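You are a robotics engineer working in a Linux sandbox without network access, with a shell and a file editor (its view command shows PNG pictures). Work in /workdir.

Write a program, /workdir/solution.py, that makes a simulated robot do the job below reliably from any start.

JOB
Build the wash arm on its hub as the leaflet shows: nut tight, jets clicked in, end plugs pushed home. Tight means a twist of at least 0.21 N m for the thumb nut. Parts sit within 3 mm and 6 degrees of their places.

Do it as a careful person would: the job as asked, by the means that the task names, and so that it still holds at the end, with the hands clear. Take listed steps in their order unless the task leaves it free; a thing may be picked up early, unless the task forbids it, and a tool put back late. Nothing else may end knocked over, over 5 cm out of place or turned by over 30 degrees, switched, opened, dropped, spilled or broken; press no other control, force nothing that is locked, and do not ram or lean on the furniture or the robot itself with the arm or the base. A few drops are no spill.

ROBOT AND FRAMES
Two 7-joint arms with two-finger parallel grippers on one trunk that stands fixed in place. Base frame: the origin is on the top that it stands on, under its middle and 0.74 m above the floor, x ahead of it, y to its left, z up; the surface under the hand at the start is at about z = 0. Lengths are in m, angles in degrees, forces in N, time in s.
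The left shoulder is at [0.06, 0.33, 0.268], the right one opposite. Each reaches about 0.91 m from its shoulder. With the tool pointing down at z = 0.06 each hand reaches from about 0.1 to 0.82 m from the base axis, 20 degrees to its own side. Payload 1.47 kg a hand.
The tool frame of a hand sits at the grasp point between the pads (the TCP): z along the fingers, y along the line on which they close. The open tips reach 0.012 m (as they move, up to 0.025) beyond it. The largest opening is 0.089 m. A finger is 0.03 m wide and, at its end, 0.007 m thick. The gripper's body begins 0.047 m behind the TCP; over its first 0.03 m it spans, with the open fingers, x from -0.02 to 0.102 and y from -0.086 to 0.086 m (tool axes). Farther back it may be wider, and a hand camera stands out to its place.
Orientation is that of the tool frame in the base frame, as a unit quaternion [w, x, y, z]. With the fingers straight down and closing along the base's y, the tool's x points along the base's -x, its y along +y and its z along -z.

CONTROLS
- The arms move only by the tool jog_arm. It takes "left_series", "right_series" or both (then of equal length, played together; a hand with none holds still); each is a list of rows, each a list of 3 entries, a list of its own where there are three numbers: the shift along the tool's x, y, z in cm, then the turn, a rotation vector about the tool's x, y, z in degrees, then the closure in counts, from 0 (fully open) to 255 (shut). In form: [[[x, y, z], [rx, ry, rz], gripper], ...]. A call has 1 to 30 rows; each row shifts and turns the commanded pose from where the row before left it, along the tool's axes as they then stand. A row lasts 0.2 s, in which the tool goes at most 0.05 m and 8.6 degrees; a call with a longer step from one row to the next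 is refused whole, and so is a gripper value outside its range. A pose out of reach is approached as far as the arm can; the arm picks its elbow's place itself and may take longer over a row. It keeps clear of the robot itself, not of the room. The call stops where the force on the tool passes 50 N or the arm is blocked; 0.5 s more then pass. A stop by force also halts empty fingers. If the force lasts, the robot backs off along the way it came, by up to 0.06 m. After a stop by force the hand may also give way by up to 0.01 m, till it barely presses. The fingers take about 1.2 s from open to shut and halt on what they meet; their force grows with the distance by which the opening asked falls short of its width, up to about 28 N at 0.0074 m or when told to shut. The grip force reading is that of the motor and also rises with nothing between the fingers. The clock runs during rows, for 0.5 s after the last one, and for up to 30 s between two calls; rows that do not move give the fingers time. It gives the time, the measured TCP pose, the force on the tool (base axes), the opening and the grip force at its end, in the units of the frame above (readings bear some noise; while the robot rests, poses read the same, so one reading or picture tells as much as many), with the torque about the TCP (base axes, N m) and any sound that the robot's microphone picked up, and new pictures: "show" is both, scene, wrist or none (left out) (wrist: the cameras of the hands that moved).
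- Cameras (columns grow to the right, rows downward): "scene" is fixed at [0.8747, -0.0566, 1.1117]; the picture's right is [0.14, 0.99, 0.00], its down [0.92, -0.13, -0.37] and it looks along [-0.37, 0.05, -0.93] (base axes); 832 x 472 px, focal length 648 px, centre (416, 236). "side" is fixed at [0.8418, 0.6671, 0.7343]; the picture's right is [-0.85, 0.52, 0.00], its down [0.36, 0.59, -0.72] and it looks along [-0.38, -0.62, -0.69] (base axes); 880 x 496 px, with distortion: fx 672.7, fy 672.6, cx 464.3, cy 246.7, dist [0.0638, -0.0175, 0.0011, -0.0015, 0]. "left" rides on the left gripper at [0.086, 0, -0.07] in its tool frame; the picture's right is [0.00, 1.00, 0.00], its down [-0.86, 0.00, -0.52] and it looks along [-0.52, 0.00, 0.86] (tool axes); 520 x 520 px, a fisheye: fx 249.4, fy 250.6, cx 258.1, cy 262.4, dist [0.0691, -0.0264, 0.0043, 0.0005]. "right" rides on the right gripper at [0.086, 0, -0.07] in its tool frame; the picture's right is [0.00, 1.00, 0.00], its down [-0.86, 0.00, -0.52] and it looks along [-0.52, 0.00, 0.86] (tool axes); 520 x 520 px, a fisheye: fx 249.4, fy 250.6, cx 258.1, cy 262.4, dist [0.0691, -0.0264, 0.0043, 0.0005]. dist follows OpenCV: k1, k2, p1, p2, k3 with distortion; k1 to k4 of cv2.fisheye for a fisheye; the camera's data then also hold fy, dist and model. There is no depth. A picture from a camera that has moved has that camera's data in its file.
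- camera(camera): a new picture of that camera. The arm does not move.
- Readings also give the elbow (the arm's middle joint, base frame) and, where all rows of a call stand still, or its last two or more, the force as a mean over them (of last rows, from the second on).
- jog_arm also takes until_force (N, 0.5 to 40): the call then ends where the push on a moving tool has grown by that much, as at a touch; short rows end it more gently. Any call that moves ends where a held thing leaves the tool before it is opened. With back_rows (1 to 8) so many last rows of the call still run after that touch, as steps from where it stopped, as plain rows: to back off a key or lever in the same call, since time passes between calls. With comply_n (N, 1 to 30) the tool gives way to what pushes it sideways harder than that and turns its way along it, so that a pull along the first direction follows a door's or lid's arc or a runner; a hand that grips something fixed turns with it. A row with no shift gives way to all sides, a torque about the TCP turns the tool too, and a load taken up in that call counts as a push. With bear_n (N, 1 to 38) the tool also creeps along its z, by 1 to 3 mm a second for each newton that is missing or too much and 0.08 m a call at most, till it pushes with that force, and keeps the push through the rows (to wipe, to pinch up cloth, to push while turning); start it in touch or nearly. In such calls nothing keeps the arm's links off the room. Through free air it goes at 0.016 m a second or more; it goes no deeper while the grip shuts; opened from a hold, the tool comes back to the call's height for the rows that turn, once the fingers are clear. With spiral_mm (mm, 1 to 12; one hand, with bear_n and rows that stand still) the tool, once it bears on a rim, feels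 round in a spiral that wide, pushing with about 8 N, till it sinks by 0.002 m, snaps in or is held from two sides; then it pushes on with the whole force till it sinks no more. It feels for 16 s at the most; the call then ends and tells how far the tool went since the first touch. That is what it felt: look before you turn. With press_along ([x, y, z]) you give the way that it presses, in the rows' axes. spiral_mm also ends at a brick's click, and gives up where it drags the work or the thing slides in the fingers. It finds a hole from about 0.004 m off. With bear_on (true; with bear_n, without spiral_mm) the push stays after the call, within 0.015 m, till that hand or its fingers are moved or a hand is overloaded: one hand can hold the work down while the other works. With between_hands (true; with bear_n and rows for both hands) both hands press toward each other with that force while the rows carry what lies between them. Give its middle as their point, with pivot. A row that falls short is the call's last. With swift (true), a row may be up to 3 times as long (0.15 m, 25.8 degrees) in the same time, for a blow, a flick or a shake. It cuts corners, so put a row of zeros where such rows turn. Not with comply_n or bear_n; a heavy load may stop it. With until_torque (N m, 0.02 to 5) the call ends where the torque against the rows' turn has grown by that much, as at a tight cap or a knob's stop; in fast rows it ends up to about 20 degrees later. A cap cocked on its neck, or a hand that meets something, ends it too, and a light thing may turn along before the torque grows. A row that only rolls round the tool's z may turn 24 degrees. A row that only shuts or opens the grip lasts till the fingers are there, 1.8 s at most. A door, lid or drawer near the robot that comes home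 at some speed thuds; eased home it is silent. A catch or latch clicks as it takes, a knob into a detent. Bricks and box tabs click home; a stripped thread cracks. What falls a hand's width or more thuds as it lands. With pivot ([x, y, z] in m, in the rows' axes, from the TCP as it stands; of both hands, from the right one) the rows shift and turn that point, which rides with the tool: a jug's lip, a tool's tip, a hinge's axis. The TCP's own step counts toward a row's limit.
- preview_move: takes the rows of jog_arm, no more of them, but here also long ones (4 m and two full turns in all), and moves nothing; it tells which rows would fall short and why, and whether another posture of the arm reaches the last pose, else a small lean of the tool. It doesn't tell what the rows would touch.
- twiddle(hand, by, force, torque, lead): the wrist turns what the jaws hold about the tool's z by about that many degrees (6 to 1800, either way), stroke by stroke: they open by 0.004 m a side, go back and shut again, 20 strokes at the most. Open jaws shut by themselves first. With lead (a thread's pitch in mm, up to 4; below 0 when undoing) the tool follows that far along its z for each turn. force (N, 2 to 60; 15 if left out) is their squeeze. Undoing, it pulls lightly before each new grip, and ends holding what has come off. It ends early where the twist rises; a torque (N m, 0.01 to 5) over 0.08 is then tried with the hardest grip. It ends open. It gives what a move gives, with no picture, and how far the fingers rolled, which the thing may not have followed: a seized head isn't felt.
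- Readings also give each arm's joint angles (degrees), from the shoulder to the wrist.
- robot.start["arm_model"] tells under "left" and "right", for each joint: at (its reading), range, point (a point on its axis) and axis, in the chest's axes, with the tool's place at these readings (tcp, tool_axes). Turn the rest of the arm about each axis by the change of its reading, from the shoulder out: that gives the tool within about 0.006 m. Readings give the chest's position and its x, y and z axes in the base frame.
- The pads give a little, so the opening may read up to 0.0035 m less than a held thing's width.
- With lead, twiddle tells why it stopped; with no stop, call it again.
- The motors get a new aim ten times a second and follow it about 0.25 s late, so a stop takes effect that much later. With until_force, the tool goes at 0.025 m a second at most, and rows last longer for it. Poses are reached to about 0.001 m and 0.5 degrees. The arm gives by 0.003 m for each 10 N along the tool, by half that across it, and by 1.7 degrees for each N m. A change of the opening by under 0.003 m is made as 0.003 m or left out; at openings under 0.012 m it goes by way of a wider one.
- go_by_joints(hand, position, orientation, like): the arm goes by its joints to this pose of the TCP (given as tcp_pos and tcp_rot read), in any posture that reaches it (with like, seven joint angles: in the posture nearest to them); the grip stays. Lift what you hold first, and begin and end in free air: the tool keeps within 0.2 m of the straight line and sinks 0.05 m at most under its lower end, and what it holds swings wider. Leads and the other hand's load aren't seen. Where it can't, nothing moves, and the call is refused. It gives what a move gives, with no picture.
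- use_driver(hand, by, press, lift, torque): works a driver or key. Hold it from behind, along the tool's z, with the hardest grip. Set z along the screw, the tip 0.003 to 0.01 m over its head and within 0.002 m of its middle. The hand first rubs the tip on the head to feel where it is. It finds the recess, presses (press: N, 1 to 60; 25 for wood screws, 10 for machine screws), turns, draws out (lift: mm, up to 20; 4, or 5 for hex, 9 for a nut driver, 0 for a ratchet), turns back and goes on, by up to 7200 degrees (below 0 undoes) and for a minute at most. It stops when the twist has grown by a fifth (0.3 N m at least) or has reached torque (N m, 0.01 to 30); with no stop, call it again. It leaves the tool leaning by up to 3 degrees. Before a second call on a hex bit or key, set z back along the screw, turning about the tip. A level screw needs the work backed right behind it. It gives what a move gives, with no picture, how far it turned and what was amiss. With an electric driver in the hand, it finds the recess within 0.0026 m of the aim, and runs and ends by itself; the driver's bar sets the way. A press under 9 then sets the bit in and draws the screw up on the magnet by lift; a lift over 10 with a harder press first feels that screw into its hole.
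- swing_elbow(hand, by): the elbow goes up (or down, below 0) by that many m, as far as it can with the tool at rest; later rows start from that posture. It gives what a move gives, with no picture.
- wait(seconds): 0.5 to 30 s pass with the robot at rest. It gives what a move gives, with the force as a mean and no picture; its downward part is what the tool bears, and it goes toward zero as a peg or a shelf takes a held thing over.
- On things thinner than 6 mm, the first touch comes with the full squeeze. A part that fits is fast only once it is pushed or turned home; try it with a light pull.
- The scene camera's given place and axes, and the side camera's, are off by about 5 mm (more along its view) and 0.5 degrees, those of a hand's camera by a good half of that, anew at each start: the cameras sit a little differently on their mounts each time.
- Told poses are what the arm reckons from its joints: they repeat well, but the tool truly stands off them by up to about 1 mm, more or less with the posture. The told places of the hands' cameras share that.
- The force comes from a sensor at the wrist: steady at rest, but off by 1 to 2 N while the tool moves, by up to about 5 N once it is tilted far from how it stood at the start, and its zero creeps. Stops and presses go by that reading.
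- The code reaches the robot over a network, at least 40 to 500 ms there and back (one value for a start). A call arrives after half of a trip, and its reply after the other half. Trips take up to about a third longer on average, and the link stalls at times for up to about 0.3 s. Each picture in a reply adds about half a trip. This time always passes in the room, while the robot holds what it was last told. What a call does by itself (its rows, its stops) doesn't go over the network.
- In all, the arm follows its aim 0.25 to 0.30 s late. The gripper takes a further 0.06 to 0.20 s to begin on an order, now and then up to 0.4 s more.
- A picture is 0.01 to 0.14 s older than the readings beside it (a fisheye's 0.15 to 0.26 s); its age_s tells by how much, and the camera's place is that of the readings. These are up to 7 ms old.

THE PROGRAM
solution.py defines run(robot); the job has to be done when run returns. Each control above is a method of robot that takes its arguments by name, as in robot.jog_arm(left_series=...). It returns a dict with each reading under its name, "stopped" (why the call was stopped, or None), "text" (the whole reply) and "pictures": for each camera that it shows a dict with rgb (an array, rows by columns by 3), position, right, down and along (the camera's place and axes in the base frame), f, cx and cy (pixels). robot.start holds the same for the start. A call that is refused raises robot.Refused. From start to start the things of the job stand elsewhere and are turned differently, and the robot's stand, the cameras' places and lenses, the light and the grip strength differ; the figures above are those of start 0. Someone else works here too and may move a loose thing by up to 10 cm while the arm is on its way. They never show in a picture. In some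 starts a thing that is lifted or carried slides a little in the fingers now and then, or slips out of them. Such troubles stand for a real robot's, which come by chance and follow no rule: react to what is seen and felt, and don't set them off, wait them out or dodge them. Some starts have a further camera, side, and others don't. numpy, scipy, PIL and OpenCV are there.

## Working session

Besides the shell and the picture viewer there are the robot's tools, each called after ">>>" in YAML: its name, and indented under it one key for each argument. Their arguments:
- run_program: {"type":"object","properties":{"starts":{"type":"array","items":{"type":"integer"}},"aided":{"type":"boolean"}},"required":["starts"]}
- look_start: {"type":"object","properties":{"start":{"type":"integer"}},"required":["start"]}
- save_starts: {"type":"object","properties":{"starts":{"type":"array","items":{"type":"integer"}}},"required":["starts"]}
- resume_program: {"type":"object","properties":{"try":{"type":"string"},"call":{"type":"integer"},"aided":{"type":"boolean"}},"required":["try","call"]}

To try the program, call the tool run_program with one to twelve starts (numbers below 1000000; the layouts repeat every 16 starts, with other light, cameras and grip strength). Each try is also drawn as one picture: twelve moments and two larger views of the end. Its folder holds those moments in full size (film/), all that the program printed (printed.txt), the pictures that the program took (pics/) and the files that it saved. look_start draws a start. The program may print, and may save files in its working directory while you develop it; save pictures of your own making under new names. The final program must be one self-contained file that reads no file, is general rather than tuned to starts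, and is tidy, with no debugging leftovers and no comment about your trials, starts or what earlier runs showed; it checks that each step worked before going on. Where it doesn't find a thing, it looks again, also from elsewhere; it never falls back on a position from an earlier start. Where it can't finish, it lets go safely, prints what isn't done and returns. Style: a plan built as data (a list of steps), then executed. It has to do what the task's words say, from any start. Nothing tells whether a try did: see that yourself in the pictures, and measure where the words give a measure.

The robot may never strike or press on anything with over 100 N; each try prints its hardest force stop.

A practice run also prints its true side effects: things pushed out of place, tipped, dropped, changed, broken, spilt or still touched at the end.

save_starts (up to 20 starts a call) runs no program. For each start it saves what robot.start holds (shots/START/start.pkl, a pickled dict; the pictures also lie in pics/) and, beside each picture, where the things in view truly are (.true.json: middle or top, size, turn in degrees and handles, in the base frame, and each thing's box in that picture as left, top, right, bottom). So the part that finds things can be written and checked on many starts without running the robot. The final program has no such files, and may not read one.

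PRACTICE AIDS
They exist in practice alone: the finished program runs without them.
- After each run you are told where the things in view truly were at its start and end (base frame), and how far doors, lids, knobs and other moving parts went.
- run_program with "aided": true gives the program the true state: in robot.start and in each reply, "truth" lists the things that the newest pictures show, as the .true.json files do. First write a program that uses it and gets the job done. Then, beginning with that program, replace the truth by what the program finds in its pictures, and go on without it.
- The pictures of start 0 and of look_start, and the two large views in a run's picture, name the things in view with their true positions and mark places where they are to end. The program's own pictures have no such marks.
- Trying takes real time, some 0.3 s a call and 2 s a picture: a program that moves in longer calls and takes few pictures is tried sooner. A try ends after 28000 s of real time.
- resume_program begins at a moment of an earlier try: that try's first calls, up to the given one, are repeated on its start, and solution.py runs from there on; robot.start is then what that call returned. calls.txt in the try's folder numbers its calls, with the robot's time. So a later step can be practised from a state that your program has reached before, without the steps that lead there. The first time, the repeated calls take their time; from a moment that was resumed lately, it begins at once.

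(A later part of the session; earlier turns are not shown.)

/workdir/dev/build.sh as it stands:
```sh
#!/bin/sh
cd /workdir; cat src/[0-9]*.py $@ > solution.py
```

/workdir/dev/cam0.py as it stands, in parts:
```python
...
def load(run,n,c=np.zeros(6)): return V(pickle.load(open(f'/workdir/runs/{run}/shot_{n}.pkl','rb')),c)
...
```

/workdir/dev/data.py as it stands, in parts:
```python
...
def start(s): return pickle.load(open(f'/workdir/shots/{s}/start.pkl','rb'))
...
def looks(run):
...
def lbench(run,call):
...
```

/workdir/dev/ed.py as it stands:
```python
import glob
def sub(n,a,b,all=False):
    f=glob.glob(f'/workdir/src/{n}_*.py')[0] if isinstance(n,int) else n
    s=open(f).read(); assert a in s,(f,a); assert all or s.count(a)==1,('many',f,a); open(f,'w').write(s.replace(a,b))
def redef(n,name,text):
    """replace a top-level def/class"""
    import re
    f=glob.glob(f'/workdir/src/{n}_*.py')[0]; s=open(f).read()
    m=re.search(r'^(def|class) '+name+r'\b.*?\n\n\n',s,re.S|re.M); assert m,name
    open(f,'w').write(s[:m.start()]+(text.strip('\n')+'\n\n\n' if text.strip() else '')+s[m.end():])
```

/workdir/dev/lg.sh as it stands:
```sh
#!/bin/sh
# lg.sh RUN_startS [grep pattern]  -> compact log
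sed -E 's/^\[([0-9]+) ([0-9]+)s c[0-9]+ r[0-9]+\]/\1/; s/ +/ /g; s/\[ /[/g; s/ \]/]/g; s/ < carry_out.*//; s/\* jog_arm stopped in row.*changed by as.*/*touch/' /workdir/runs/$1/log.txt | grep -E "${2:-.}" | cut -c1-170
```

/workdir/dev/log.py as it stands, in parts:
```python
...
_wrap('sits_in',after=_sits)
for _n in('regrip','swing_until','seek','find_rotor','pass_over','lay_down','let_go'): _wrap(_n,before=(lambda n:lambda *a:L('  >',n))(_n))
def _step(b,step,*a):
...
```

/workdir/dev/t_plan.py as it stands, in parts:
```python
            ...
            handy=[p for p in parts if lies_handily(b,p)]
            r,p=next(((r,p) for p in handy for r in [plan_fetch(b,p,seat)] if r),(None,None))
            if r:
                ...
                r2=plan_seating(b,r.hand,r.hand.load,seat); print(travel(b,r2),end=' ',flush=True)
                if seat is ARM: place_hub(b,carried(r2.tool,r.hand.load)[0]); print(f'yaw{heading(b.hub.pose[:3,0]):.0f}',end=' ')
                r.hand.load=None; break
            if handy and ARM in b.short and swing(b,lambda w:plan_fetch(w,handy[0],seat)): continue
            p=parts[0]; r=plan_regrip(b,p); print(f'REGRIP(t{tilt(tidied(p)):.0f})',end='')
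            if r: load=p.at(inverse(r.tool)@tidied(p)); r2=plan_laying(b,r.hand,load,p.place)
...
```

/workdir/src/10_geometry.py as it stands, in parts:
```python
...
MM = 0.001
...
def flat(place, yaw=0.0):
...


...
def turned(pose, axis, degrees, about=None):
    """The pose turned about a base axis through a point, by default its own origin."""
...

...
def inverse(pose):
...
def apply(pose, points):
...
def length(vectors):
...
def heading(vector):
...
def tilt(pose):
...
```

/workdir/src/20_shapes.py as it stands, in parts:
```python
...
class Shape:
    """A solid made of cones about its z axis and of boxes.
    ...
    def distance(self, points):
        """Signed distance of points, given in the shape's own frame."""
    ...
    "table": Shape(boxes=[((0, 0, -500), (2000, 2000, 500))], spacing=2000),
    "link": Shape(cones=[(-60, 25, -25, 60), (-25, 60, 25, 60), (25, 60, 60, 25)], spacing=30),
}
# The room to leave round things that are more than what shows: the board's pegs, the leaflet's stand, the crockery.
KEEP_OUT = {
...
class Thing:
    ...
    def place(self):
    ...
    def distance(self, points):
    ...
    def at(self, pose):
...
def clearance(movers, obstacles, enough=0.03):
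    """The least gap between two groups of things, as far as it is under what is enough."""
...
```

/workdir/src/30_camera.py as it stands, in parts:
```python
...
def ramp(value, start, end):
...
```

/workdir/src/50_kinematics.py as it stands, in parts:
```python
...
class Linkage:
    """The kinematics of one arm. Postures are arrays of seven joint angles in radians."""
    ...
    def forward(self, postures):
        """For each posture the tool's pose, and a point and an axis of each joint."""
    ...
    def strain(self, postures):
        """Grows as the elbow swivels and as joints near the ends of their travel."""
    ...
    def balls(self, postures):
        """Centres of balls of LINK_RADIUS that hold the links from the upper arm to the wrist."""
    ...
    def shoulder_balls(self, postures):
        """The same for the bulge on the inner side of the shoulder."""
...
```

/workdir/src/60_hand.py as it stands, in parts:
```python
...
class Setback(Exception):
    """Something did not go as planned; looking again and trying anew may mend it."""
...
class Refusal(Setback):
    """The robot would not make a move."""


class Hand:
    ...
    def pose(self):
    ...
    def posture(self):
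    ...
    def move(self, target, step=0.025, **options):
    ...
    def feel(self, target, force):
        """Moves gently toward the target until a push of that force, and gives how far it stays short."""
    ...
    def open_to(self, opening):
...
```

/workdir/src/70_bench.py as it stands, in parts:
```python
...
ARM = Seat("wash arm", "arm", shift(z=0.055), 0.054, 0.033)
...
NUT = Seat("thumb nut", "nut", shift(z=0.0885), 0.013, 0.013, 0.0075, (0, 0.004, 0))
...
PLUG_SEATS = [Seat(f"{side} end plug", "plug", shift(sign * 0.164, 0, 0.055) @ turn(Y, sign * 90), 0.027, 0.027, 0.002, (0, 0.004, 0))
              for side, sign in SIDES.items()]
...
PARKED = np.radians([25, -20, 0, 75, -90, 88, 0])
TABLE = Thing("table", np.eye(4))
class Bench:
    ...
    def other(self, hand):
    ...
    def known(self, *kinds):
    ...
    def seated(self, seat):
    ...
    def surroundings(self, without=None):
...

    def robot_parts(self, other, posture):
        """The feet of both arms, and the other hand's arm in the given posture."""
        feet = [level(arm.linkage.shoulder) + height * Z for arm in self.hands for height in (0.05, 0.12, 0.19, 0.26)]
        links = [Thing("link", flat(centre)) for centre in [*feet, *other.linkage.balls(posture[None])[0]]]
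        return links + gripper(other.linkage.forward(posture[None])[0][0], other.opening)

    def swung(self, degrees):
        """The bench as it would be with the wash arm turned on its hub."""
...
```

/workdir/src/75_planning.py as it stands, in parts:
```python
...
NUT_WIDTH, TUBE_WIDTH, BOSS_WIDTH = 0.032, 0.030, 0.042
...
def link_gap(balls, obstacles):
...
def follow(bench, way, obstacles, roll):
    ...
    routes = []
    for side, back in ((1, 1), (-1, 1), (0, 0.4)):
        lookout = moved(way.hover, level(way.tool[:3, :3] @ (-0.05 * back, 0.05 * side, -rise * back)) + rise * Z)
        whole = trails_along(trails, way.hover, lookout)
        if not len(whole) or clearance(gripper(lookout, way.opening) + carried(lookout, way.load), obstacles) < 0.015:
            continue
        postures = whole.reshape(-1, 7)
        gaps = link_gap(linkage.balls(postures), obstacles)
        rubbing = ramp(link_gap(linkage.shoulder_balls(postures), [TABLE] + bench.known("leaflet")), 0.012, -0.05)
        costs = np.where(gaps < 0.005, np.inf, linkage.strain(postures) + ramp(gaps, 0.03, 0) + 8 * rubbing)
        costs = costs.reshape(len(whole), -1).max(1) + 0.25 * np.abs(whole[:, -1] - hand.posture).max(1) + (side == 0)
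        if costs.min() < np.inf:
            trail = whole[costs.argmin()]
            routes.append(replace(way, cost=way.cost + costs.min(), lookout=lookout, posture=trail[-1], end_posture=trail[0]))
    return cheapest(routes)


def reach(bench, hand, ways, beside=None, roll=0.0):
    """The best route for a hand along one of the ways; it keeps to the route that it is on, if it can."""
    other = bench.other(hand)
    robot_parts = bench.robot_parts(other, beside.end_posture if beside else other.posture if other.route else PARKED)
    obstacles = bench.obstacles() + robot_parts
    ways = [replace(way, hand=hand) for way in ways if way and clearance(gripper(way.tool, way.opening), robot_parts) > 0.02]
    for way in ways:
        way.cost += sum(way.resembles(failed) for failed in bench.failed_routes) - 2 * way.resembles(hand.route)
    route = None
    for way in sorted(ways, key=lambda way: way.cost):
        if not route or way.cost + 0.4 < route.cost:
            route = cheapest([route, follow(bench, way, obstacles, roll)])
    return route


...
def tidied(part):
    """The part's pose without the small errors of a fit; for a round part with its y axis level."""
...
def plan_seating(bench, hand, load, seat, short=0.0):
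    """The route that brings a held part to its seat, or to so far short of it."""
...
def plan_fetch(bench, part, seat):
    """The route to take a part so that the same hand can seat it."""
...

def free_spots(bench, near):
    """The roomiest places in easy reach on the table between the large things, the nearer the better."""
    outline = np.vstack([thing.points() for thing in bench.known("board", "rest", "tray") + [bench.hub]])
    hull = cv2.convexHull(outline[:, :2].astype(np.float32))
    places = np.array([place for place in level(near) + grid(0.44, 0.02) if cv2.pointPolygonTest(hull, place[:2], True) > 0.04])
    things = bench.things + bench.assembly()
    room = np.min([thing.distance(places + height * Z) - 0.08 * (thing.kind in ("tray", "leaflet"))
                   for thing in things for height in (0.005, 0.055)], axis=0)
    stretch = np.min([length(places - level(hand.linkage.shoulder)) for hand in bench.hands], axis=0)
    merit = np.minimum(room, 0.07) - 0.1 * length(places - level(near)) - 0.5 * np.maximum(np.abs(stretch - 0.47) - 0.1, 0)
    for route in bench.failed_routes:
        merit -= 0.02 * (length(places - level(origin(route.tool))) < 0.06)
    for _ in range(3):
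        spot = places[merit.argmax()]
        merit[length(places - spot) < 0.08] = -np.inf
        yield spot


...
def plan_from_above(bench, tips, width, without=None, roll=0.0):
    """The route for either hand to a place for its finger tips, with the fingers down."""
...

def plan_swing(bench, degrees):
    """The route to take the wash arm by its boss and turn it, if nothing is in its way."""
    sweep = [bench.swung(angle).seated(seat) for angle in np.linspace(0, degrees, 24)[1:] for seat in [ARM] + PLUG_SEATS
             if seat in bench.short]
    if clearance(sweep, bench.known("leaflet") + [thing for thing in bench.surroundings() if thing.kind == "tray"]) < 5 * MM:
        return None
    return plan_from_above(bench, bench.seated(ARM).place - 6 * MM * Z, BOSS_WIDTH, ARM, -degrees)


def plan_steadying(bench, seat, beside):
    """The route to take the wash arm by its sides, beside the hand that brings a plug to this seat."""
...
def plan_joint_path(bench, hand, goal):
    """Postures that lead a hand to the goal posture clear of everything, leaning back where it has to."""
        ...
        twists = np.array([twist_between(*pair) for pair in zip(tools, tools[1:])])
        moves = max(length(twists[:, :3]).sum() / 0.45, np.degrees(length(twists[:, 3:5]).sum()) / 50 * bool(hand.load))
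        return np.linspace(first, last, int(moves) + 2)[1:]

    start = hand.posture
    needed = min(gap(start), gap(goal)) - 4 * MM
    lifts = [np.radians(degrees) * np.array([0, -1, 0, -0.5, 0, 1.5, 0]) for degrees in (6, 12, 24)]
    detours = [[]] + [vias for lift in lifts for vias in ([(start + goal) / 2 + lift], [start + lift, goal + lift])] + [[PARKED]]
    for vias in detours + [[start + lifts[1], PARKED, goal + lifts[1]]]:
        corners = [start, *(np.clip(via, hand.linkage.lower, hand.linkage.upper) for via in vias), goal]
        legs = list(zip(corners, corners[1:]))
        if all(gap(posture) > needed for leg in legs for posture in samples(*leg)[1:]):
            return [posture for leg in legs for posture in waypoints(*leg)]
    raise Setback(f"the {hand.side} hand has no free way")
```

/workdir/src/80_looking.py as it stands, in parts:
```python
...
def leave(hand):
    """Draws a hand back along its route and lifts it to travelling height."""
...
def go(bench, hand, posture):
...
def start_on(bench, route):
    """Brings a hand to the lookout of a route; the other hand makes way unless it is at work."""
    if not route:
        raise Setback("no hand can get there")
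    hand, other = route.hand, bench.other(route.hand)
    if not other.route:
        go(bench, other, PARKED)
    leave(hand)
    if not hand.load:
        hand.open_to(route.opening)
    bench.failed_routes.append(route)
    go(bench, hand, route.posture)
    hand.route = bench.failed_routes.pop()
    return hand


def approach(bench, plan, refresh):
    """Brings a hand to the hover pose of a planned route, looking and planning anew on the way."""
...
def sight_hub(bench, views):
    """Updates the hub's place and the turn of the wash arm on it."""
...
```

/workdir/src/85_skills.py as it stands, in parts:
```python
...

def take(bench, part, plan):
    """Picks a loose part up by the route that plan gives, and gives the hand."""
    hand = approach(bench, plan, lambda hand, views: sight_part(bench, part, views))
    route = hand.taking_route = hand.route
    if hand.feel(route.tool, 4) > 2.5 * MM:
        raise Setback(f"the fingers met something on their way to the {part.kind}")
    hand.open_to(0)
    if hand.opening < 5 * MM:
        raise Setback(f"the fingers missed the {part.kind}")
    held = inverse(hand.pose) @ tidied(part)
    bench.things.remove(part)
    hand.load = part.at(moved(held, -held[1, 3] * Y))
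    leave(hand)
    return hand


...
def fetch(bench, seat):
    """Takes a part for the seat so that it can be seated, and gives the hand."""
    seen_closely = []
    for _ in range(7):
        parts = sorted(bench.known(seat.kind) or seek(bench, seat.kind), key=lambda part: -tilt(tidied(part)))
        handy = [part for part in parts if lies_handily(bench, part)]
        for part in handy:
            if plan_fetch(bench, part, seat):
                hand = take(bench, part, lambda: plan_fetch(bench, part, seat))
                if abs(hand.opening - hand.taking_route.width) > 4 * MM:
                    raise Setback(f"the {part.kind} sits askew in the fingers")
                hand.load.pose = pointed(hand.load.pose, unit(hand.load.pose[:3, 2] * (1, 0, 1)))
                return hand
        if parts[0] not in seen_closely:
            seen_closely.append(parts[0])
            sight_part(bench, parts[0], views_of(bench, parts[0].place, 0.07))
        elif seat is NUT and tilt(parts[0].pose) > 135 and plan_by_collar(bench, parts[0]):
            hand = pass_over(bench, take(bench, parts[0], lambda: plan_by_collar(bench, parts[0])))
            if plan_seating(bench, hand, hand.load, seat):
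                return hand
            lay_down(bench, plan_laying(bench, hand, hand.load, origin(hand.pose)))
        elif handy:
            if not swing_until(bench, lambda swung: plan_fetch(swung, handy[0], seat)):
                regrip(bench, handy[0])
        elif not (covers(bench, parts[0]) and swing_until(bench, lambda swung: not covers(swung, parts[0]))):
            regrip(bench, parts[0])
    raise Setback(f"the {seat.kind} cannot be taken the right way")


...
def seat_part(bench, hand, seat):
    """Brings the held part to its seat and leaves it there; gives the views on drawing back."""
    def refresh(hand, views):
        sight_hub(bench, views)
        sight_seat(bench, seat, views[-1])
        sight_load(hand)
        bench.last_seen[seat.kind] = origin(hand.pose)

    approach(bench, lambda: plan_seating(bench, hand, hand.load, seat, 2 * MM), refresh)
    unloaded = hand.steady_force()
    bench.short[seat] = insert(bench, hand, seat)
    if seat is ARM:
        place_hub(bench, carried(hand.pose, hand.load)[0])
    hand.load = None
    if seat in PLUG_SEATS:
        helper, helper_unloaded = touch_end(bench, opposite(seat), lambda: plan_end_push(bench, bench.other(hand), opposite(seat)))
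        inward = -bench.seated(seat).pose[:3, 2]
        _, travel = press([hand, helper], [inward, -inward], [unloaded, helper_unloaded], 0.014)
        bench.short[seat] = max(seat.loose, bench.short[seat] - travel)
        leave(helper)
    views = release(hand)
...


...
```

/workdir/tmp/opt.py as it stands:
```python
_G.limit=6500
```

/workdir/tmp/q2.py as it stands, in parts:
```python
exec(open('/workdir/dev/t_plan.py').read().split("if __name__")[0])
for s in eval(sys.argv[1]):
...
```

View /workdir/tmp/a.png

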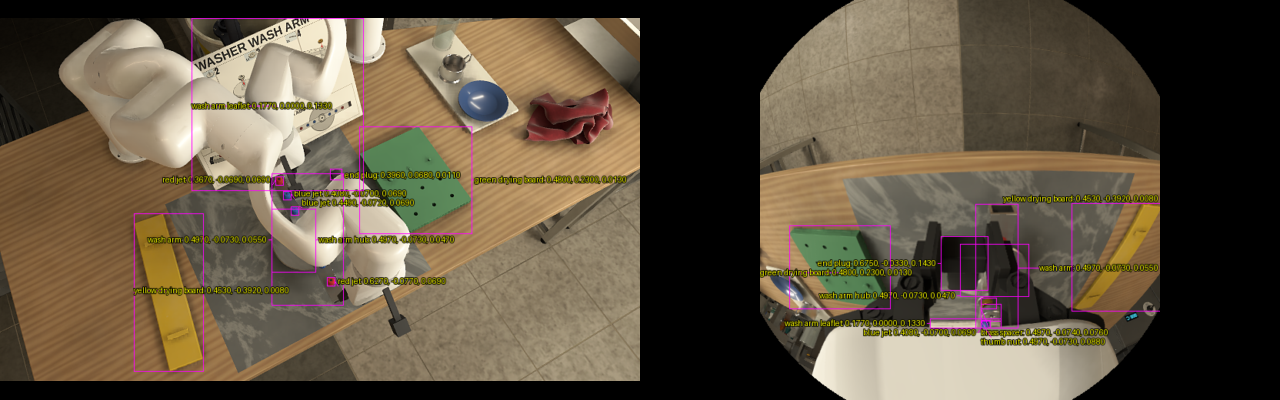

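```bash
cd /workdir && export OMP_NUM_THREADS=1 OPENBLAS_NUM_THREADS=1 && cat > dev/t_leaf.py <<'EOF'
exec(open('/workdir/dev/data.py').read())
import re
for d in sorted(sum((glob.glob('/workdir/runs/'+g) for g in sys.argv[1:]),[])):
    D=pickle.load(open(d+'/looks.pkl','rb'))['looks']; s=int(d.split('start')[1])%16
    K={h:Linkage(start(s),h) for h in('left','right')}
    leaf=[Thing(*t) for l in D for t in l['state']['things'] if t[0]=='leaflet'][0]
    T=[(l['call'],t['centre'][:2],t['yaw']) for l in D for t in l['truth'] if 'leaflet' in t['name']]
    ch=[T[0]]+[b for a,b in zip(T,T[1:]) if a[1:]!=b[1:]]
    G=[]
    for m in re.finditer(r'\[(\d+) .*route (\w+) .*q\[(.*)\]',open(d+'/log.txt').read()):
        q=np.radians([list(map(float,m[3].split()))]); k=K[m[2]]
        g=(leaf.distance(np.concatenate([k.shoulder_balls(q),k.balls(q)[:,:1]],1))[0]-.06)/MM
        G.append((round(g.min()),int(g.argmin()),int(m[1]),m[2][0],m[3].split()[:3]))
    print(d[-11:],np.round(leaf.place,3),f'{heading(leaf.pose[:3,0]):.0f}',ch[:5]); print('    ',*[f'{g[0]}/b{g[1]}@{g[2]}{g[3]}({",".join(g[4])})' for g in sorted(G)[:4]])
EOF
python3 dev/t_leaf.py '023*' '022*' 018_start1 018_start7
```

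```text
/018_start1 [ 0.21 -0.03  0.14] 4 [(3, [0.203, -0.02], 95.0), (623, [0.209, -0.017], 96.0), (648, [0.212, -0.017], 97.0)]
     15/b1@188r(-1,37,1) 17/b0@688r(-12,-28,-3) 17/b0@698r(-12,-28,-3) 17/b0@724r(-12,-28,-3)
/018_start7 [0.18 0.02 0.14] 2 [(11, [0.159, 0.016], 89.0), (104, [0.162, 0.017], 88.0), (249, [0.168, -0.002], 87.0)]
     -17/b0@172l(-23,-10,-5) -17/b0@181l(-23,9,-2) -17/b0@188l(-22,17,0) -17/b0@194l(-24,10,-2)
022_start48 [ 0.19 -0.03  0.14] 7 [(2, [0.181, -0.032], 96.0), (254, [0.183, -0.034], 97.0)]
     0/b3@270l(55,69,-28) 13/b0@47r(-9,-6,0) 20/b0@213r(-3,3,-6) 21/b2@241r(14,40,-3)
022_start49 [ 0.22 -0.03  0.14] 4 [(3, [0.203, -0.02], 95.0)]
     14/b2@592r(7,49,1) 15/b3@667r(21,56,-27) 19/b1@250r(-6,35,-2) 22/b1@382r(-6,31,-1)
022_start51 [ 0.12 -0.66  0.14] -12 [(39, [0.097, -0.661], 77.0)]
     58/b4@357r(-42,63,12) 66/b2@385r(-67,35,-1) 77/b1@725r(-71,15,-2) 86/b4@561r(-29,55,2)
022_start52 [ 0.21 -0.04  0.14] -0 [(2, [0.183, -0.044], 90.0)]
     12/b1@304r(7,27,-7) 28/b0@51r(14,2,3) 43/b0@216l(-17,-5,-4) 44/b0@232l(-14,0,2)
022_start55 [0.17 0.01 0.14] -1 [(2, [0.159, 0.016], 89.0), (206, [0.166, -0.005], 89.0)]
     -10/b1@215l(14,52,-29) 9/b0@318l(12,-16,-40) 9/b0@344l(12,-76,-50) 9/b0@358l(12,-76,-50)
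022_start57 [0.19 0.01 0.14] 3 [(11, [0.175, -0.002], 93.0)]
     12/b0@309l(10,17,-2) 15/b0@331l(13,16,-1) 15/b2@102l(35,45,-30) 16/b0@168l(14,-6,-3)
022_start60 [0.21 0.01 0.14] 2 [(10, [0.187, 0.016], 92.0), (408, [0.188, 0.016], 91.0)]
     7/b1@291l(6,47,2) 11/b1@86l(-8,26,-34) 12/b0@78l(-7,-21,-7) 12/b0@268l(-7,6,-2)
022_start61 [ 0.12 -0.63  0.14] 10 [(2, [0.105, -0.634], 99.0)]
     56/b4@270r(-74,63,3) 83/b0@213r(57,35,-78) 87/b0@262r(53,29,-70) 100/b0@222r(37,53,-37)
023_start57 [0.19 0.01 0.14] 3 [(454, [0.175, -0.002], 93.0)]
     15/b2@475r(22,50,9) 18/b2@463r(27,49,-1) 54/b2@478r(46,36,-1) 54/b2@478r(46,36,-1)
```

```bash
cd /workdir && export OMP_NUM_THREADS=1 OPENBLAS_NUM_THREADS=1 && cat > tmp/t.py <<'EOF'
exec(open('/workdir/dev/data.py').read())
K={h:Linkage(start(9),h) for h in('left','right')}
l=np.radians([[50,21,0,117,0,42,50]]); r=np.radians([[27,49,-1,59,1,72,28]])
A=K['left'].balls(l)[0]; B=K['right'].balls(r)[0]
d=length(A[:,None]-B[None])-.12; print(d.min(),np.unravel_index(d.argmin(),d.shape)); print(K['right'].forward(r)[1][0]); print(K['right'].shoulder_balls(r)[0])
b=lbench('023_start57',471); lf=b.known('leaflet')[0]; print(apply(lf.pose,np.array([(x,y,0) for x in(-.15,.15) for y in(-.21,.21)])))
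im=cv2.imread('/workdir/runs/023_start57/film/11_1210s.png'); print(im.shape); cv2.imwrite('/workdir/tmp/a.png',cv2.resize(im[:400,40:600],None,fx=1.8,fy=1.8,interpolation=cv2.INTER_CUBIC))
EOF
python3 tmp/t.py; dev/lg.sh 022_start55 route | awk '$1>=160 && $1<=216'; grep -n -A22 "^def gripper_shape" src/30_camera.py
```

```text
0.05354068197437062 (np.int64(12), np.int64(11))
[[ 0.06 -0.33  0.27]
 [ 0.06 -0.33  0.27]
 [ 0.26 -0.23  0.46]
 [ 0.29 -0.21  0.42]
 [ 0.6  -0.06  0.39]
 [ 0.6  -0.06  0.39]
 [ 0.67 -0.03  0.29]]
[[ 0.03 -0.27  0.27]
 [ 0.05 -0.25  0.29]
 [ 0.08 -0.24  0.32]
 [ 0.12 -0.25  0.35]]
[[ 0.13 -0.21  0.27]
 [ 0.1   0.21  0.27]
 [ 0.28 -0.2   0.01]
 [ 0.25  0.22  0.01]]
(400, 640, 3)
161 route left [448.2 -80.1 33.5] z[0.1 0.3 -1.] cam-111 w32 o46 cost0.4 q[53 20 1 105 -16 65 -50]
163 route left [472. -52.3 130.] z[-0. 0. -1.] cam-135 w75 o89 cost0.3 q[38 10 -1 108 0 62 -98]
167 route left [471.2 -26.3 130.] z[-0. 0. -1.] cam-135 w75 o89 cost0.2 q[36 7 -1 112 0 61 -100]
170 route left [450.4 -75.1 32.3] z[-0. 0. -1.] cam-120 w32 o46 cost0.4 q[42 12 0 118 0 50 -78]
173 route left [445.1 -75.5 33.4] z[0.3 0. -1.] cam-176 w32 o46 cost0.7 q[51 25 2 102 -22 46 -109]
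175 route left [450.4 -75.6 32.2] z[-0. 0. -1.] cam-120 w32 o46 cost0.5 q[40 30 0 91 0 59 -80]
182 route left [462.4 72.8 121.8] z[0. 0. -1.] cam-120 w32 o46 cost0.2 q[29 13 -2 107 0 59 -94]
196 route left [462.2 72.5 117.8] z[-0. 0. -1.] cam-150 w32 o46 cost0.4 q[31 16 0 102 0 61 -120]
207 route left [610.7 437.3 26.5] z[0. 0. -1.] cam97 w16 o30 cost6.5 q[32 44 -53 87 36 68 70]
215 route left [515.9 89.9 85.3] z[-0.3 -1. -0.] cam-106 w16 o30 cost5.1 q[14 52 -29 88 89 120 -141]
19:def gripper_shapes(opening_mm):
20-    """The fingers with their links and the palm, and the rest of the hand with its camera."""
21-    def block(lower, upper):
22-        return np.add(lower, upper) / 2, np.abs(np.subtract(upper, lower)) / 2
23-
24-    half, tip = opening_mm / 2, tip_reach(opening_mm * MM) / MM
25-    finger = [((-15, half, tip - 36), (15, half + 7.5, tip)), ((-12, half, tip - 56), (12, half + 22, tip - 34)),
26-              ((-15, half / 3, -60), (15, half + 42, tip - 50))]
27-    front = [np.multiply(corners, (1, side, 1)) for corners in finger for side in (-1, 1)]
28-    front.append(((-22, -52, -77), (22, 52, -47)))
29-    back = [((-34, -52, -150), (34, 52, -77)), ((-40, -50, -280), (40, 56, -150)), ((-54, -18, -127), (-28, 18, -83)),
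30-            ((30, -10, -125), (90, 10, -85)), ((76, -18, -100), (116, 18, -62))]
31-    return (Shape(boxes=[block(*corners) for corners in front], spacing=4),
32-            Shape(boxes=[block(*corners) for corners in back], spacing=12))
33-
34-
35-def gripper(tool, opening):
36-    return [Thing("gripper", tool, shape=shape) for shape in gripper_shapes(round(opening / MM))]
37-
38-
39-def ramp(value, start, end):
40-    return np.clip((value - start) / (end - start), 0, 1)
41-
```

View /workdir/tmp/a.png

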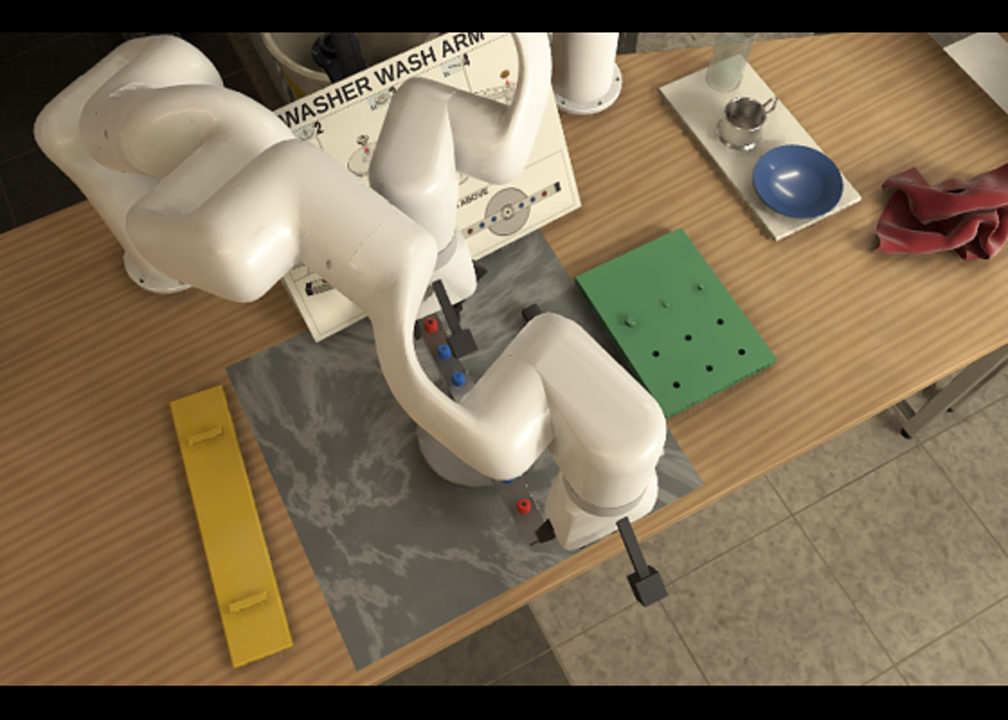

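```bash
cd /workdir && export OMP_NUM_THREADS=1 OPENBLAS_NUM_THREADS=1
cat > tmp/e.py <<'EOF'
exec(open('/workdir/dev/ed.py').read())
sub(20,'''    "link": Shape(cones=[(-60, 25, -25, 60), (-25, 60, 25, 60), (25, 60, 60, 25)], spacing=30),
''','''    "link": Shape(cones=[(-60, 25, -25, 60), (-25, 60, 25, 60), (25, 60, 60, 25)], spacing=30),
    "link with berth": Shape(cones=[(-160, 66, -66, 160), (-66, 160, 66, 160), (66, 160, 160, 66)], spacing=80),
''')
sub(70,'''    def robot_parts(self, other, posture):''','''    def robot_parts(self, other, posture, link="link"):''')
sub(70,'''        links = [Thing("link", flat(centre)) for centre in [*feet, *other.linkage.balls(posture[None])[0]]]
''','''        links = [Thing("link", flat(centre)) for centre in feet]
        links += [Thing(link, flat(centre)) for centre in other.linkage.balls(posture[None])[0]]
''')
sub(75,'''    robot_parts = bench.robot_parts(other, beside.end_posture if beside else other.posture if other.route else PARKED)
''','''    posture = beside.end_posture if beside else other.posture if other.route else PARKED
    robot_parts = bench.robot_parts(other, posture, "link with berth")
''')
sub(75,'''        rubbing = ramp(link_gap(linkage.shoulder_balls(postures), [TABLE] + bench.known("leaflet")), 0.012, -0.05)
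        costs = np.where(gaps < 0.005, np.inf, linkage.strain(postures) + ramp(gaps, 0.03, 0) + 8 * rubbing)
''','''        beside, over = (link_gap(balls, [TABLE] + bench.known("leaflet")) for balls in np.split(linkage.shoulder_balls(postures), [1], 1))
        costs = linkage.strain(postures) + ramp(gaps, 0.03, 0) + 8 * ramp(beside, 0.012, -0.05) + 5 * ramp(over, 0.025, 0)
        costs[(gaps < 0.005) | (over < 0)] = np.inf
''')
sub(75,'''    for vias in detours + [[start + lifts[1], PARKED, goal + lifts[1]]]:
''','''    detours += [[start + lifts[1], PARKED, goal + lifts[1]], [np.r_[goal[0], start[1:]] + lifts[1]], [np.r_[start[0], goal[1:]] + lifts[1]]]
    for vias in detours:
''')
sub(75,'raise Setback(f"the {hand.side} hand has no free way")','raise Refusal(f"the {hand.side} hand has no free way")')
sub(60,'"""The robot would not make a move."""','"""A move could not be made."""')
redef(80,'park','''
def make_way(bench, hand):
    """Parks a hand; if it is hemmed in, the other one goes first."""
    try:
        go(bench, hand, PARKED)
    except Refusal:
        go(bench, bench.other(hand), PARKED)
        go(bench, hand, PARKED)


def park(bench):
    for hand in bench.hands:
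        make_way(bench, hand)
''')
sub(80,'''        go(bench, other, PARKED)
    leave(hand)''','''        make_way(bench, other)
    leave(hand)''')
sub(75,'''def free_spots(''','''def can_fetch(bench, part, seat, margin):
    """Whether a part can be taken and seated, also with the wash arm turned by the margin either way."""
    route = plan_fetch(bench, part, seat)
    return route and all(plan_seating(bench.swung(degrees), route.hand, part.at(inverse(route.tool) @ tidied(part)), seat)
                         for degrees in (-margin, margin))


def free_spots(''')
sub(85,'''    for _ in range(7):
        parts =''','''    for margin in (5, 5, 5, 2, 2, 0, 0):
        parts =''')
sub(85,"            if plan_fetch(bench, part, seat):","            if can_fetch(bench, part, seat, margin):")
sub('dev/t_plan.py',"for r in [plan_fetch(b,p,seat)] if r)","for r in [can_fetch(b,p,seat,5 if _<2 else 0) and plan_fetch(b,p,seat)] if r)")
sub('dev/t_plan.py',"                if seat is ARM:","                if seat in PLUG_SEATS:\n                    r3=plan_steadying(b,seat,r2); print('hold',D(r3),len(plan_joint_path(b,r3.hand,r3.posture)),f'x{r.hand.load.place[0]/MM:.0f} yaw{heading(b.hub.pose[:3,0]):.0f}',end=' ')\n                if seat is ARM:")
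sub('dev/t_plan.py',"            p=parts[0]; r=plan_regrip","            if seat is NUT and tilt(parts[0].pose)>135: b.things.remove(parts[0]); break\n            p=parts[0]; r=plan_regrip")
EOF
python3 tmp/e.py; (timeout 560 python3 dev/t_plan.py '[9,7,4]' > tmp/p1.txt 2>&1 &) ; timeout 560 python3 dev/t_plan.py '[13,3,0]' > tmp/p2.txt 2>&1; sleep 20; cat tmp/p1.txt tmp/p2.txt | sed -E 's/\| rin.*\| nut//'
```

```text
9   t90 l1.7/2 l0.8/2 | blu t0 l1.0/1 l0.3/1 | blu t0 l0.5/1 l0.2/1 | blu REGRIP(t90)rough w22 x-6 t90 l3.2/1 l2.2/3 | blu REGRIP(t90)rough w24 x-0 t90 r3.7/3 r2.3/3 | red t0 l3.3/2 l2.6/1 | red t0 l0.5/1 l0.1/1 | plu SW-40 t90 r2.0/3 r0.5/2 hold l1.2 2 x-23 yaw-40 | plu t90 l1.6/2 l0.8/1 hold r0.6 2 x23 yaw-40 | push r0.8 91s
7   | blu t90 l6.2/1 l1.8/3 | blu t0 l0.9/1 l0.2/1 | blu REGRIP(t90)rough w23 x-6 t90 l2.7/1 l2.3/5 | blu REGRIP(t90)rough w24 x-6 t90 l3.1/2 l2.5/4 | red t0 l0.9/2 l0.1/1 | red REGRIP(t90)rough w23 x-10 SW10 t90 l3.0/1 l2.4/5 | plu t90 r3.5/3 r1.7/2 hold l1.9 2 x23 yaw-30 | plu SW-10 t90 l2.4/2 l1.3/1 hold r0.4 3 x23 yaw-40 | push r1.4 93s
4   t0 l0.5/1 l0.3/1 | blu t0 l0.7/1 l0.3/1 | blu t0 l0.7/1 l0.3/1 | blu t0 l0.7/1 l0.3/2 | blu REGRIP(t90)rough w22 x-10 t90 l2.7/1 l1.9/2 | red t0 l1.1/2 l0.6/1 | red REGRIP(t90) t90 l2.5/1 l2.2/4 | plu t90 r3.9/3 r3.1/4 hold l0.4 2 x23 yaw-40 | plu t90 l1.6/2 l0.7/1 hold r0.5 2 x23 yaw-40 | push r3.4 70s
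13   t0 r0.7/1 r0.4/1 | blu t0 r0.7/2 r0.3/2 | blu t0 r0.6/1 r0.4/1 | blu REGRIP(t90)rough w24 x-10 t90 r1.6/1 r1.4/3 | blu REGRIP(t90)rough w24 x-6 t90 r4.3/1 r2.9/5 | red t0 r0.9/2 r0.2/1 | red t0 r0.7/1 r0.5/1 | plu SW-70 t90 r2.9/2 r2.3/2 hold l1.9 3 x23 yaw-70 <26s> | plu SW170 t90 r1.9/2 r1.1/2 hold l3.1 3 x23 yaw100 <56s> | push l2.2 143s
3   t41 r1.5/1 r0.6/2 | blu t0 r0.6/1 r0.2/1 | blu t0 r0.7/1 r0.3/1 | blu t0 r0.4/1 r0.2/1 | blu REGRIP(t90)rough w24 x-6 t90 r2.6/1 r1.8/3 | red t90 r2.6/2 r1.4/3 | red REGRIP(t180)rough w16 x-10 REGRIP(t180) t90 r3.9/2 r2.6/4 | plu SW-20 t90 r3.7/3 r1.3/2 hold l1.5 3 x23 yaw-60 | plu SW150 t90 r2.4/2 r1.6/2 hold l1.9 3 x23 yaw90 <48s> | push l1.6 114s
0   t0 l0.9/2 l0.4/1 | blu t90 l3.3/1 l2.3/4 | blu t90 r4.4/3 r2.8/5 | blu t0 l0.8/2 l0.3/1 | blu REGRIP(t90)rough w23 x-6 t90 r3.4/3 r3.1/3 | red t0 l0.8/2 l0.3/1 | red t0 l0.7/1 l0.4/1 | plu t90 l1.7/1 l1.3/1 hold r0.7 2 x23 yaw40 | plu SW30 t90 r2.7/3 r1.4/2 hold l0.4 2 x-23 yaw70 | push l1.3 93s
```

```bash
cd /workdir && cat > tmp/e.py <<'EOF'
exec(open('/workdir/dev/ed.py').read())
redef(75,'plan_swing','''
def swings_freely(bench, degrees):
    sweep = [bench.swung(angle).seated(seat) for angle in np.linspace(0, degrees, 24)[1:] for seat in [ARM] + PLUG_SEATS
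             if seat in bench.short]
    return clearance(sweep, bench.known("leaflet") + [thing for thing in bench.surroundings() if thing.kind == "tray"]) > 5 * MM


def plan_swing(bench, degrees):
    """The route to take the wash arm by its boss and turn it."""
    return plan_from_above(bench, bench.seated(ARM).place - 6 * MM * Z, BOSS_WIDTH, ARM, -degrees)
''')
redef(85,'swing_until','''
def swing(bench, degrees):
    hand = approach(bench, lambda: plan_swing(bench, degrees), lambda hand, views: sight_hub(bench, views))
    close_on(hand, "boss")
    hand.move(turned(hand.aim, Z, degrees))
    bench.hub = bench.swung(degrees).hub
    hand.open_to(hand.route.opening)
    leave(hand)


def swing_until(bench, feasible):
    """Turns the wash arm on its hub by the least angle that makes something feasible; False if none does."""
    if ARM not in bench.short:
        return False
    works = lru_cache(None)(lambda degrees: bool(feasible(bench.swung(degrees))))
    for margin, degrees in product((10, 0), sorted(range(-180, 181, 10), key=abs)[1:]):
        if all(works((degrees + error) % 360) for error in (0, -margin, margin)) and swings_freely(bench, degrees):
            strokes = 1 if plan_swing(bench, 1.1 * degrees) else 2
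            for _ in range(strokes):
                swing(bench, degrees / strokes)
            return True
    return False
''')
sub(85,'''def take(bench''','''def close_on(hand, name):
    """Goes to the end of the hand's route and shuts the fingers on what is there."""
    if hand.feel(hand.route.tool, 4) > 3 * MM:
        raise Setback(f"the fingers met something on their way to the {name}")
    hand.open_to(0)
    if hand.opening < 5 * MM:
        raise Setback(f"the fingers missed the {name}")


def take(bench''')
sub(85,'''    route = hand.taking_route = hand.route
    if hand.feel(route.tool, 4) > 2.5 * MM:
        raise Setback(f"the fingers met something on their way to the {part.kind}")
    hand.open_to(0)
    if hand.opening < 5 * MM:
        raise Setback(f"the fingers missed the {part.kind}")
''','''    hand.taking_route = hand.route
    close_on(hand, part.kind)
''')
EOF
python3 tmp/e.py; echo "TRIES_PER_STEP=2" >> tmp/x.py; dev/build.sh dev/log.py tmp/opt.py tmp/state.py tmp/x.py
```

```text
(no output)
```

>>> resume_program:
  try: "022_start57"
  call: 441
  aided: true

```text
start 57: the program ran to its end; ended at 1380 s after 138 calls; force stops 0; side effects: arm tube is still touched; arm plug1 is still touched; picture: runs/024_start57/film.png
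truly, at the start (base frame, m): wash arm hub middle [0.496, -0.073, 0.047], turned -5.0 degrees; bearing ring middle [0.46, 0.175, 0.023], turned 90.0 degrees; wash arm middle [0.438, -0.368, 0.026], turned -33.0 degrees; end plug middle [0.4, 0.195, 0.029], turned -90.0 degrees; end plug middle [0.4, 0.265, 0.029], turned 90.0 degrees; brass spacer middle [0.46, 0.23, 0.022], turned 90.0 degrees; blue jet middle [0.565, 0.23, 0.021], turned 90.0 degrees; blue jet middle [0.445, 0.328, 0.008], turned 0.0 degrees; red jet middle [0.565, 0.18, 0.021], turned 90.0 degrees; blue jet middle [0.515, 0.28, 0.021], turned 90.0 degrees; blue jet middle [0.36, 0.32, 0.008], turned 102.0 degrees; red jet middle [0.515, 0.18, 0.021], turned 90.0 degrees; thumb nut middle [0.491, 0.333, 0.015], turned -162.0 degrees; green drying board middle [0.48, 0.23, 0.013], turned 90.0 degrees; wash arm leaflet middle [0.175, -0.002, 0.133], turned 93.0 degrees; blue saucer middle [0.38, 0.5, 0.018], turned 90.0 degrees
truly, at the end (base frame, m): wash arm hub middle [0.496, -0.073, 0.047], turned -5.0 degrees; wash arm middle [0.496, -0.073, 0.055], turned -42.0 degrees; end plug middle [0.4, 0.195, 0.029], turned -90.0 degrees; end plug middle [0.65, -0.207, 0.055], turned -41.0 degrees; brass spacer middle [0.497, -0.074, 0.076], turned 88.0 degrees; blue jet middle [0.532, -0.105, 0.069], turned -22.0 degrees; blue jet middle [0.563, -0.132, 0.069], turned 131.0 degrees; red jet middle [0.593, -0.159, 0.069], turned 32.0 degrees; blue jet middle [0.46, -0.041, 0.069], turned 45.0 degrees; blue jet middle [0.43, -0.014, 0.069], turned 43.0 degrees; red jet middle [0.399, 0.014, 0.069], turned 48.0 degrees; thumb nut middle [0.496, -0.073, 0.088], turned 4.0 degrees; wash arm leaflet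 middle [0.175, -0.002, 0.133], turned 93.0 degrees; green drying board middle [0.48, 0.23, 0.013], turned 90.0 degrees; yellow drying board middle [0.453, -0.392, 0.008], turned 83.0 degrees
calls 579 clock 1380 cpu 32 real 586
```

```bash
cd /workdir && dev/lg.sh 024_start57 'held|load|took' | head -5; grep "X " runs/024_start57/log.txt | sed -E 's/^\[([0-9]+) [^]]*\]/\1/; s/ +/ /g; s/\[ /[/g; s/ \]/]/g' | cut -c1-420
```

```text
465 took w30.1 (plan 28.5) load [-23.1 0. 15.7] ax[100. 0.1 -0.4]
475 held 0.0301 [-0.8 0.2 0.5]
478 load [-23.1 -0. 15.2] ax[100. 0. 1.5] plug [579. -209.1 126.3] t91 h-41.1 s0.62 ERR[-1. 0.9 0.3] (t0 y-42.0)
479 load [-23.1 -0. 14.8] ax[100. 0. 3.1] plug [647.5 -207.1 54.9] t91 h-41.2 s0.67 ERR[-0.5 -0.1 -0.1] (t1 y-42.0)
482 * jog_arm stopped in row 3 (right hand): it sank and bears again, or is held fro 
482 X spiral 0 0 [9.7 -1.2 2.9] F[-0.9 0.2 -0.2] H[1.2 -0.3 0.7] the right tool went since the first touch: [-0.0046, 0.0036, 0.0014] | stopped in row 3 (right hand): it sank and bears again, or is held from two sides; the commanded pose is now the measured one
483 X rest [9.7 -1.2 2.8] F[-0.6 0.2 0.] H[1.4 -0.3 0.6]
484 X out [-8.1 -1.4 2.4] F[-0.1 -0.3 -0.3] H[0.9 -0.2 0.7]
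486 X spiral 2 1 [10.2 -0.2 1.7] F[-1. -0.7 -0.4] H[1.1 -1.2 0.7] the right tool went since the first touch: [-0.0048, 0.0038, 0.0007] | stopped in row 3 (right hand): it sank and bears again, or is held from two sides; the commanded pose is now the measured one
487 X rest [10.1 -0.3 1.7] F[-0.2 -0.4 -0.2] H[1. -0.9 0.6]
488 X out [-8.2 -0.5 1.7] F[-0.3 -0.2 -0.5] H[0.1 -0.5 0.6]
490 X spiral -2 -1.5 [8.9 -2. 1.8] F[-0.6 -0.1 -0.1] H[0.9 -0.6 0.7] the right tool went since the first touch: [-0.0041, 0.0034, 0.0012] | stopped in row 3 (right hand): it sank and bears again, or is held from two sides; the commanded pose is now the measured one
491 X rest [8.9 -2. 1.8] F[-0.1 -0.2 -0.1] H[0.7 -0.7 0.8]
492 X out [-8.4 -2. 1.7] F[-0.1 -0.3 -0.2] H[0.3 -0.7 0.3]
494 X spiral 1 -2 [9.1 -0.7 0.6] F[1.1 -0.7 0.1] H[0.5 -0.5 0.5] the right tool went since the first touch: [-0.0072, 0.0054, 0.002] | stopped in row 3 (right hand): it sank and bears again, or is held from two sides; the commanded pose is now the measured one
495 X rest [8.8 -0.8 0.7] F[2.4 -0.8 -0.1] H[-1.1 -0.8 0.3]
496 X out [-9.1 -1.8 0.5] F[-0.1 -0.4 -0.5] H[-0.2 -0.6 0.4]
498 X spiral -1.5 2 [11. -1.4 0.6] F[0.7 -0.7 -0.5] H[0.7 -0.5 0.4] the right tool went since the first touch: [-0.0077, 0.0078, -0.0027] | stopped in row 3 (right hand): it sank and bears again, or is held from two sides; the commanded pose is now the measured one
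499 X rest [10.7 -1.5 0.7] F[1.9 -0.5 -0.4] H[-0.8 -0.5 0.4]
500 X out [-9.3 -2.2 1.1] F[-0.1 -0.3 -0.6] H[0.6 -0.4 0.8]
502 X spiral 0 0 [12.3 -1.1 1.6] F[-0.9 -0.7 -0.3] H[1. -0.9 0.4] the right tool went since the first touch: [-0.006, 0.0047, 0.0009] | stopped in row 3 (right hand): it sank and bears again, or is held from two sides; the commanded pose is now the measured one
503 X rest [12.3 -1.1 1.6] F[-0.4 -0.7 0.1] H[0.8 -0.7 0.2]
504 X out [-8.4 -1.6 1.5] F[0.1 -0.5 -0.2] H[0.7 -0.4 0.3]
506 X hop -2 -2 [-3.4 -2.1 -2.] [3.9 -1.8 -0.9] F[-4.1 0.8 0.4] H[0.6 0.5 0.1]
509 X hop -1 -2 [-4.2 -1.3 -2.6] [3.7 -1.9 -0.9] F[-4.6 0. 0.] H[0.8 -0.7 0.5]
512 X hop 0 -2 [-4.6 0.2 -2.3] [3.6 -0.8 -1.5] F[-4. -0.3 0.7] H[0.7 -0.5 0.7]
515 X hop 1 -2 [-4.8 1.2 -2.3] [3.6 0.1 -1.3] F[-3.4 -1.4 0.5] H[0.7 -1.2 1.]
518 X hop 2 -2 [-5. 2.2 -2.6] [0.4 0.7 -1.2] F[-6.6 0.2 -0.9] H[1.4 -0.3 0.3]
521 X hop -2 -1 [-4.3 -2. -1.8] [1.8 -2.4 -0.6] F[-5.4 1.4 -0.9] H[1.3 0.7 0.4]
524 X hop -1 -1 [-5.7 -1.1 -1.7] [3.6 -1.6 -0.7] F[-3.3 -0. -0.2] H[1. -0.5 0.7]
527 X hop 0 -1 [-5.2 0.2 -1.9] [3.1 -0.8 -1.] F[-3.3 -0.1 -0.1] H[1.1 0. 0.9]
530 X hop 1 -1 [-5.6 1.5 -2.1] [2.8 0.3 -1.1] F[-3.1 -0.9 0.] H[0.8 -1. 0.9]
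533 X hop 2 -1 [-5.8 2.1 -1.9] [0.4 1. -1.] F[-6.1 -0.3 -1.4] H[1. -0.8 0.3]
536 X hop -2 0 [-5.7 -2.4 -1.1] [1.8 -2.4 -0.4] F[-4.5 1.7 -1.4] H[1.1 0.9 0.3]
539 X hop -1 0 [-5.8 -0.9 -1.3] [2.9 -1.4 -0.9] F[-3.2 -0.4 -0.5] H[0.8 -1.1 0.4]
542 X hop 0 0 [-6.3 -0.3 -1.5] [2.8 -0.5 -0.6] F[-2.6 -0.7 -0.4] H[1. -0.4 0.5]
545 X hop 1 0 [-7. 1.1 -1.8] [2.1 0.1 -1.1] F[-2.5 -1.4 -0.2] H[0.8 -0.9 0.5]
548 X hop 2 0 [-6.4 2.2 -1.2] [0.4 0.6 -0.] F[-5.7 1. -1.9] H[1.6 0.2 0.5]
551 X hop -2 1 [-7.1 -2.4 -0.5] [1.6 -2.2 0.1] F[-2.8 0.6 -1.1] H[0.9 -0.2 0.1]
554 X hop -1 1 [-7. -1. -0.7] [2.3 -1.1 -0.6] F[-2.4 -0.5 -0.5] H[1.2 -1.3 0.3]
557 X hop 0 1 [-7.2 0.5 -1.] [2.5 -0.7 -0.4] F[-2.4 -0.5 -0.7] H[1. -0.4 0.6]
560 X hop 1 1 [-7.9 0.8 -1.3] [2.1 -0. -0.4] F[-2.4 -1.2 -0.8] H[0.9 -0.9 0.7]
563 X hop 2 1 [-7.3 2.1 -1.3] [0.7 1.3 -0.1] F[-3.8 -0.3 -0.8] H[1.3 -0.3 0.3]
566 X hop -2 2 [-7.9 -1.9 -0.5] [1.8 -2.2 0.4] F[-2.7 0.7 -1.2] H[1.9 -0.2 0.4]
569 X hop -1 2 [-8.2 -1.4 0.2] [2. -1.1 -0.2] F[-1.6 0.2 -0.4] H[1. -0.6 0.3]
572 X hop 0 2 [-8.5 0.5 -0.7] [1.5 -0. 0.2] F[-1.4 -0.1 -1.] H[1.4 -0.5 0.3]
575 X hop 1 2 [-8.3 0.9 -0.1] [1.5 0.3 0.1] F[-1.1 -1.2 -0.4] H[1.1 -1.1 0.2]
578 X hop 2 2 [-8.4 2.1 -0.9] [0.9 1.1 0.5] F[-2. -1.6 0.2] H[0.9 -1.1 0.4]
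```

```bash
cd /workdir && dev/lg.sh 022_start57 | awk '$1>=646 && $1<=661' | cut -c1-130; dev/lg.sh 022_start61 | awk '$1>=520 && $1<=535' | cut -c1-130
```

```text
646 *touch
646 feel 2.5 short 6.6 F[-0.4 -0.1 -0.5]
647 push [305.9 21.8 68.8] F[-6.2 2.8 1.4] [683.4 -165.8 71.9] F[2.2 -0.8 -0.1]
648 push [306.4 21.9 68.3] F[-7.3 3.5 -0.2] [682.9 -166.4 73.2] F[5.6 -2.4 -0.5]
649 push [307.2 21.9 67.9] F[-9. 4.6 0.3] [681.9 -167.1 73.7] F[8.6 -3.4 -0.6]
650 push [308.8 21.5 67.8] F[-12. 5.8 0.3] [680.4 -166. 73.6] F[8.4 -3.9 -0.6]
651 push [309.1 21.5 67.7] F[-12.9 6.3 0.6] [677.6 -164.9 74.1] F[8.9 -4. -0.6]
652 push [309.9 21.2 67.8] F[-14.2 6.5 0.8] [675.9 -163.6 73.6] F[9.4 -4.8 -0.2]
653 push [310.7 21.3 67.4] F[-15.4 7.4 1.] [675.4 -164.1 74.8] F[11.7 -5.8 -0.3]
654 push [311.4 21.6 66.9] F[-16.6 8.6 0.3] [674.8 -164.6 75.6] F[15.2 -7. -0.4]
655 push [313.3 21.1 66.1] F[-16.7 9.9 0.1] [674.3 -165.1 76.7] F[20.3 -8.6 -1.2]
656 push [313.4 21.2 66.5] F[1.3 -0.9 1.1] [674.5 -165. 76.2] F[0.5 0. -0.5]
656 pressed (np.False_, np.float64(0.015903823703396037))
661 SETBACK the hub is not where it was < sight_hub < seat_part < fit_part
661 > let_go
661 STEP fit the second end plug
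520 hub rotor [420. -578.3 -0.] t0 h83.7 s0.60
523 *touch
523 feel 2.5 short 3.3 F[-0.1 0.1 -1.7]
524 push [395.1 -789.8 72.1] F[-1.3 -3. -0.7] [446.7 -347.5 65.6] F[-0.1 3. -1.3]
525 push [394.5 -788.6 71.8] F[-1.3 -5.3 -0.7] [447.7 -348.8 64.9] F[0.2 6. -1.3]
526 push [394.1 -786.9 72.4] F[-2.3 -7.2 -0.6] [448. -349.4 64.8] F[0.4 7.3 -1.5]
527 push [394.2 -786.2 73.2] F[-1.8 -8.8 0.] [448.5 -351.9 65.5] F[0.8 9.6 -1.1]
528 push [393.5 -784. 74.3] F[-2.7 -10.5 -0.2] [448.4 -353.6 64.5] F[0.5 10.2 -1.2]
529 push [393.4 -781.6 74.5] F[-2.9 -10.4 0.7] [447.2 -356. 64.7] F[0.5 11.1 -0.7]
530 push [393.3 -781.6 74.4] F[0. 2.6 -0.9] [446.8 -355.7 65.4] F[0.4 0.9 -1.6]
530 pressed (np.False_, np.float64(0.016859226834539633))
535 SETBACK the hub is not where it was < sight_hub < seat_part < fit_part
535 > let_go
535 STEP fit the second end plug
```

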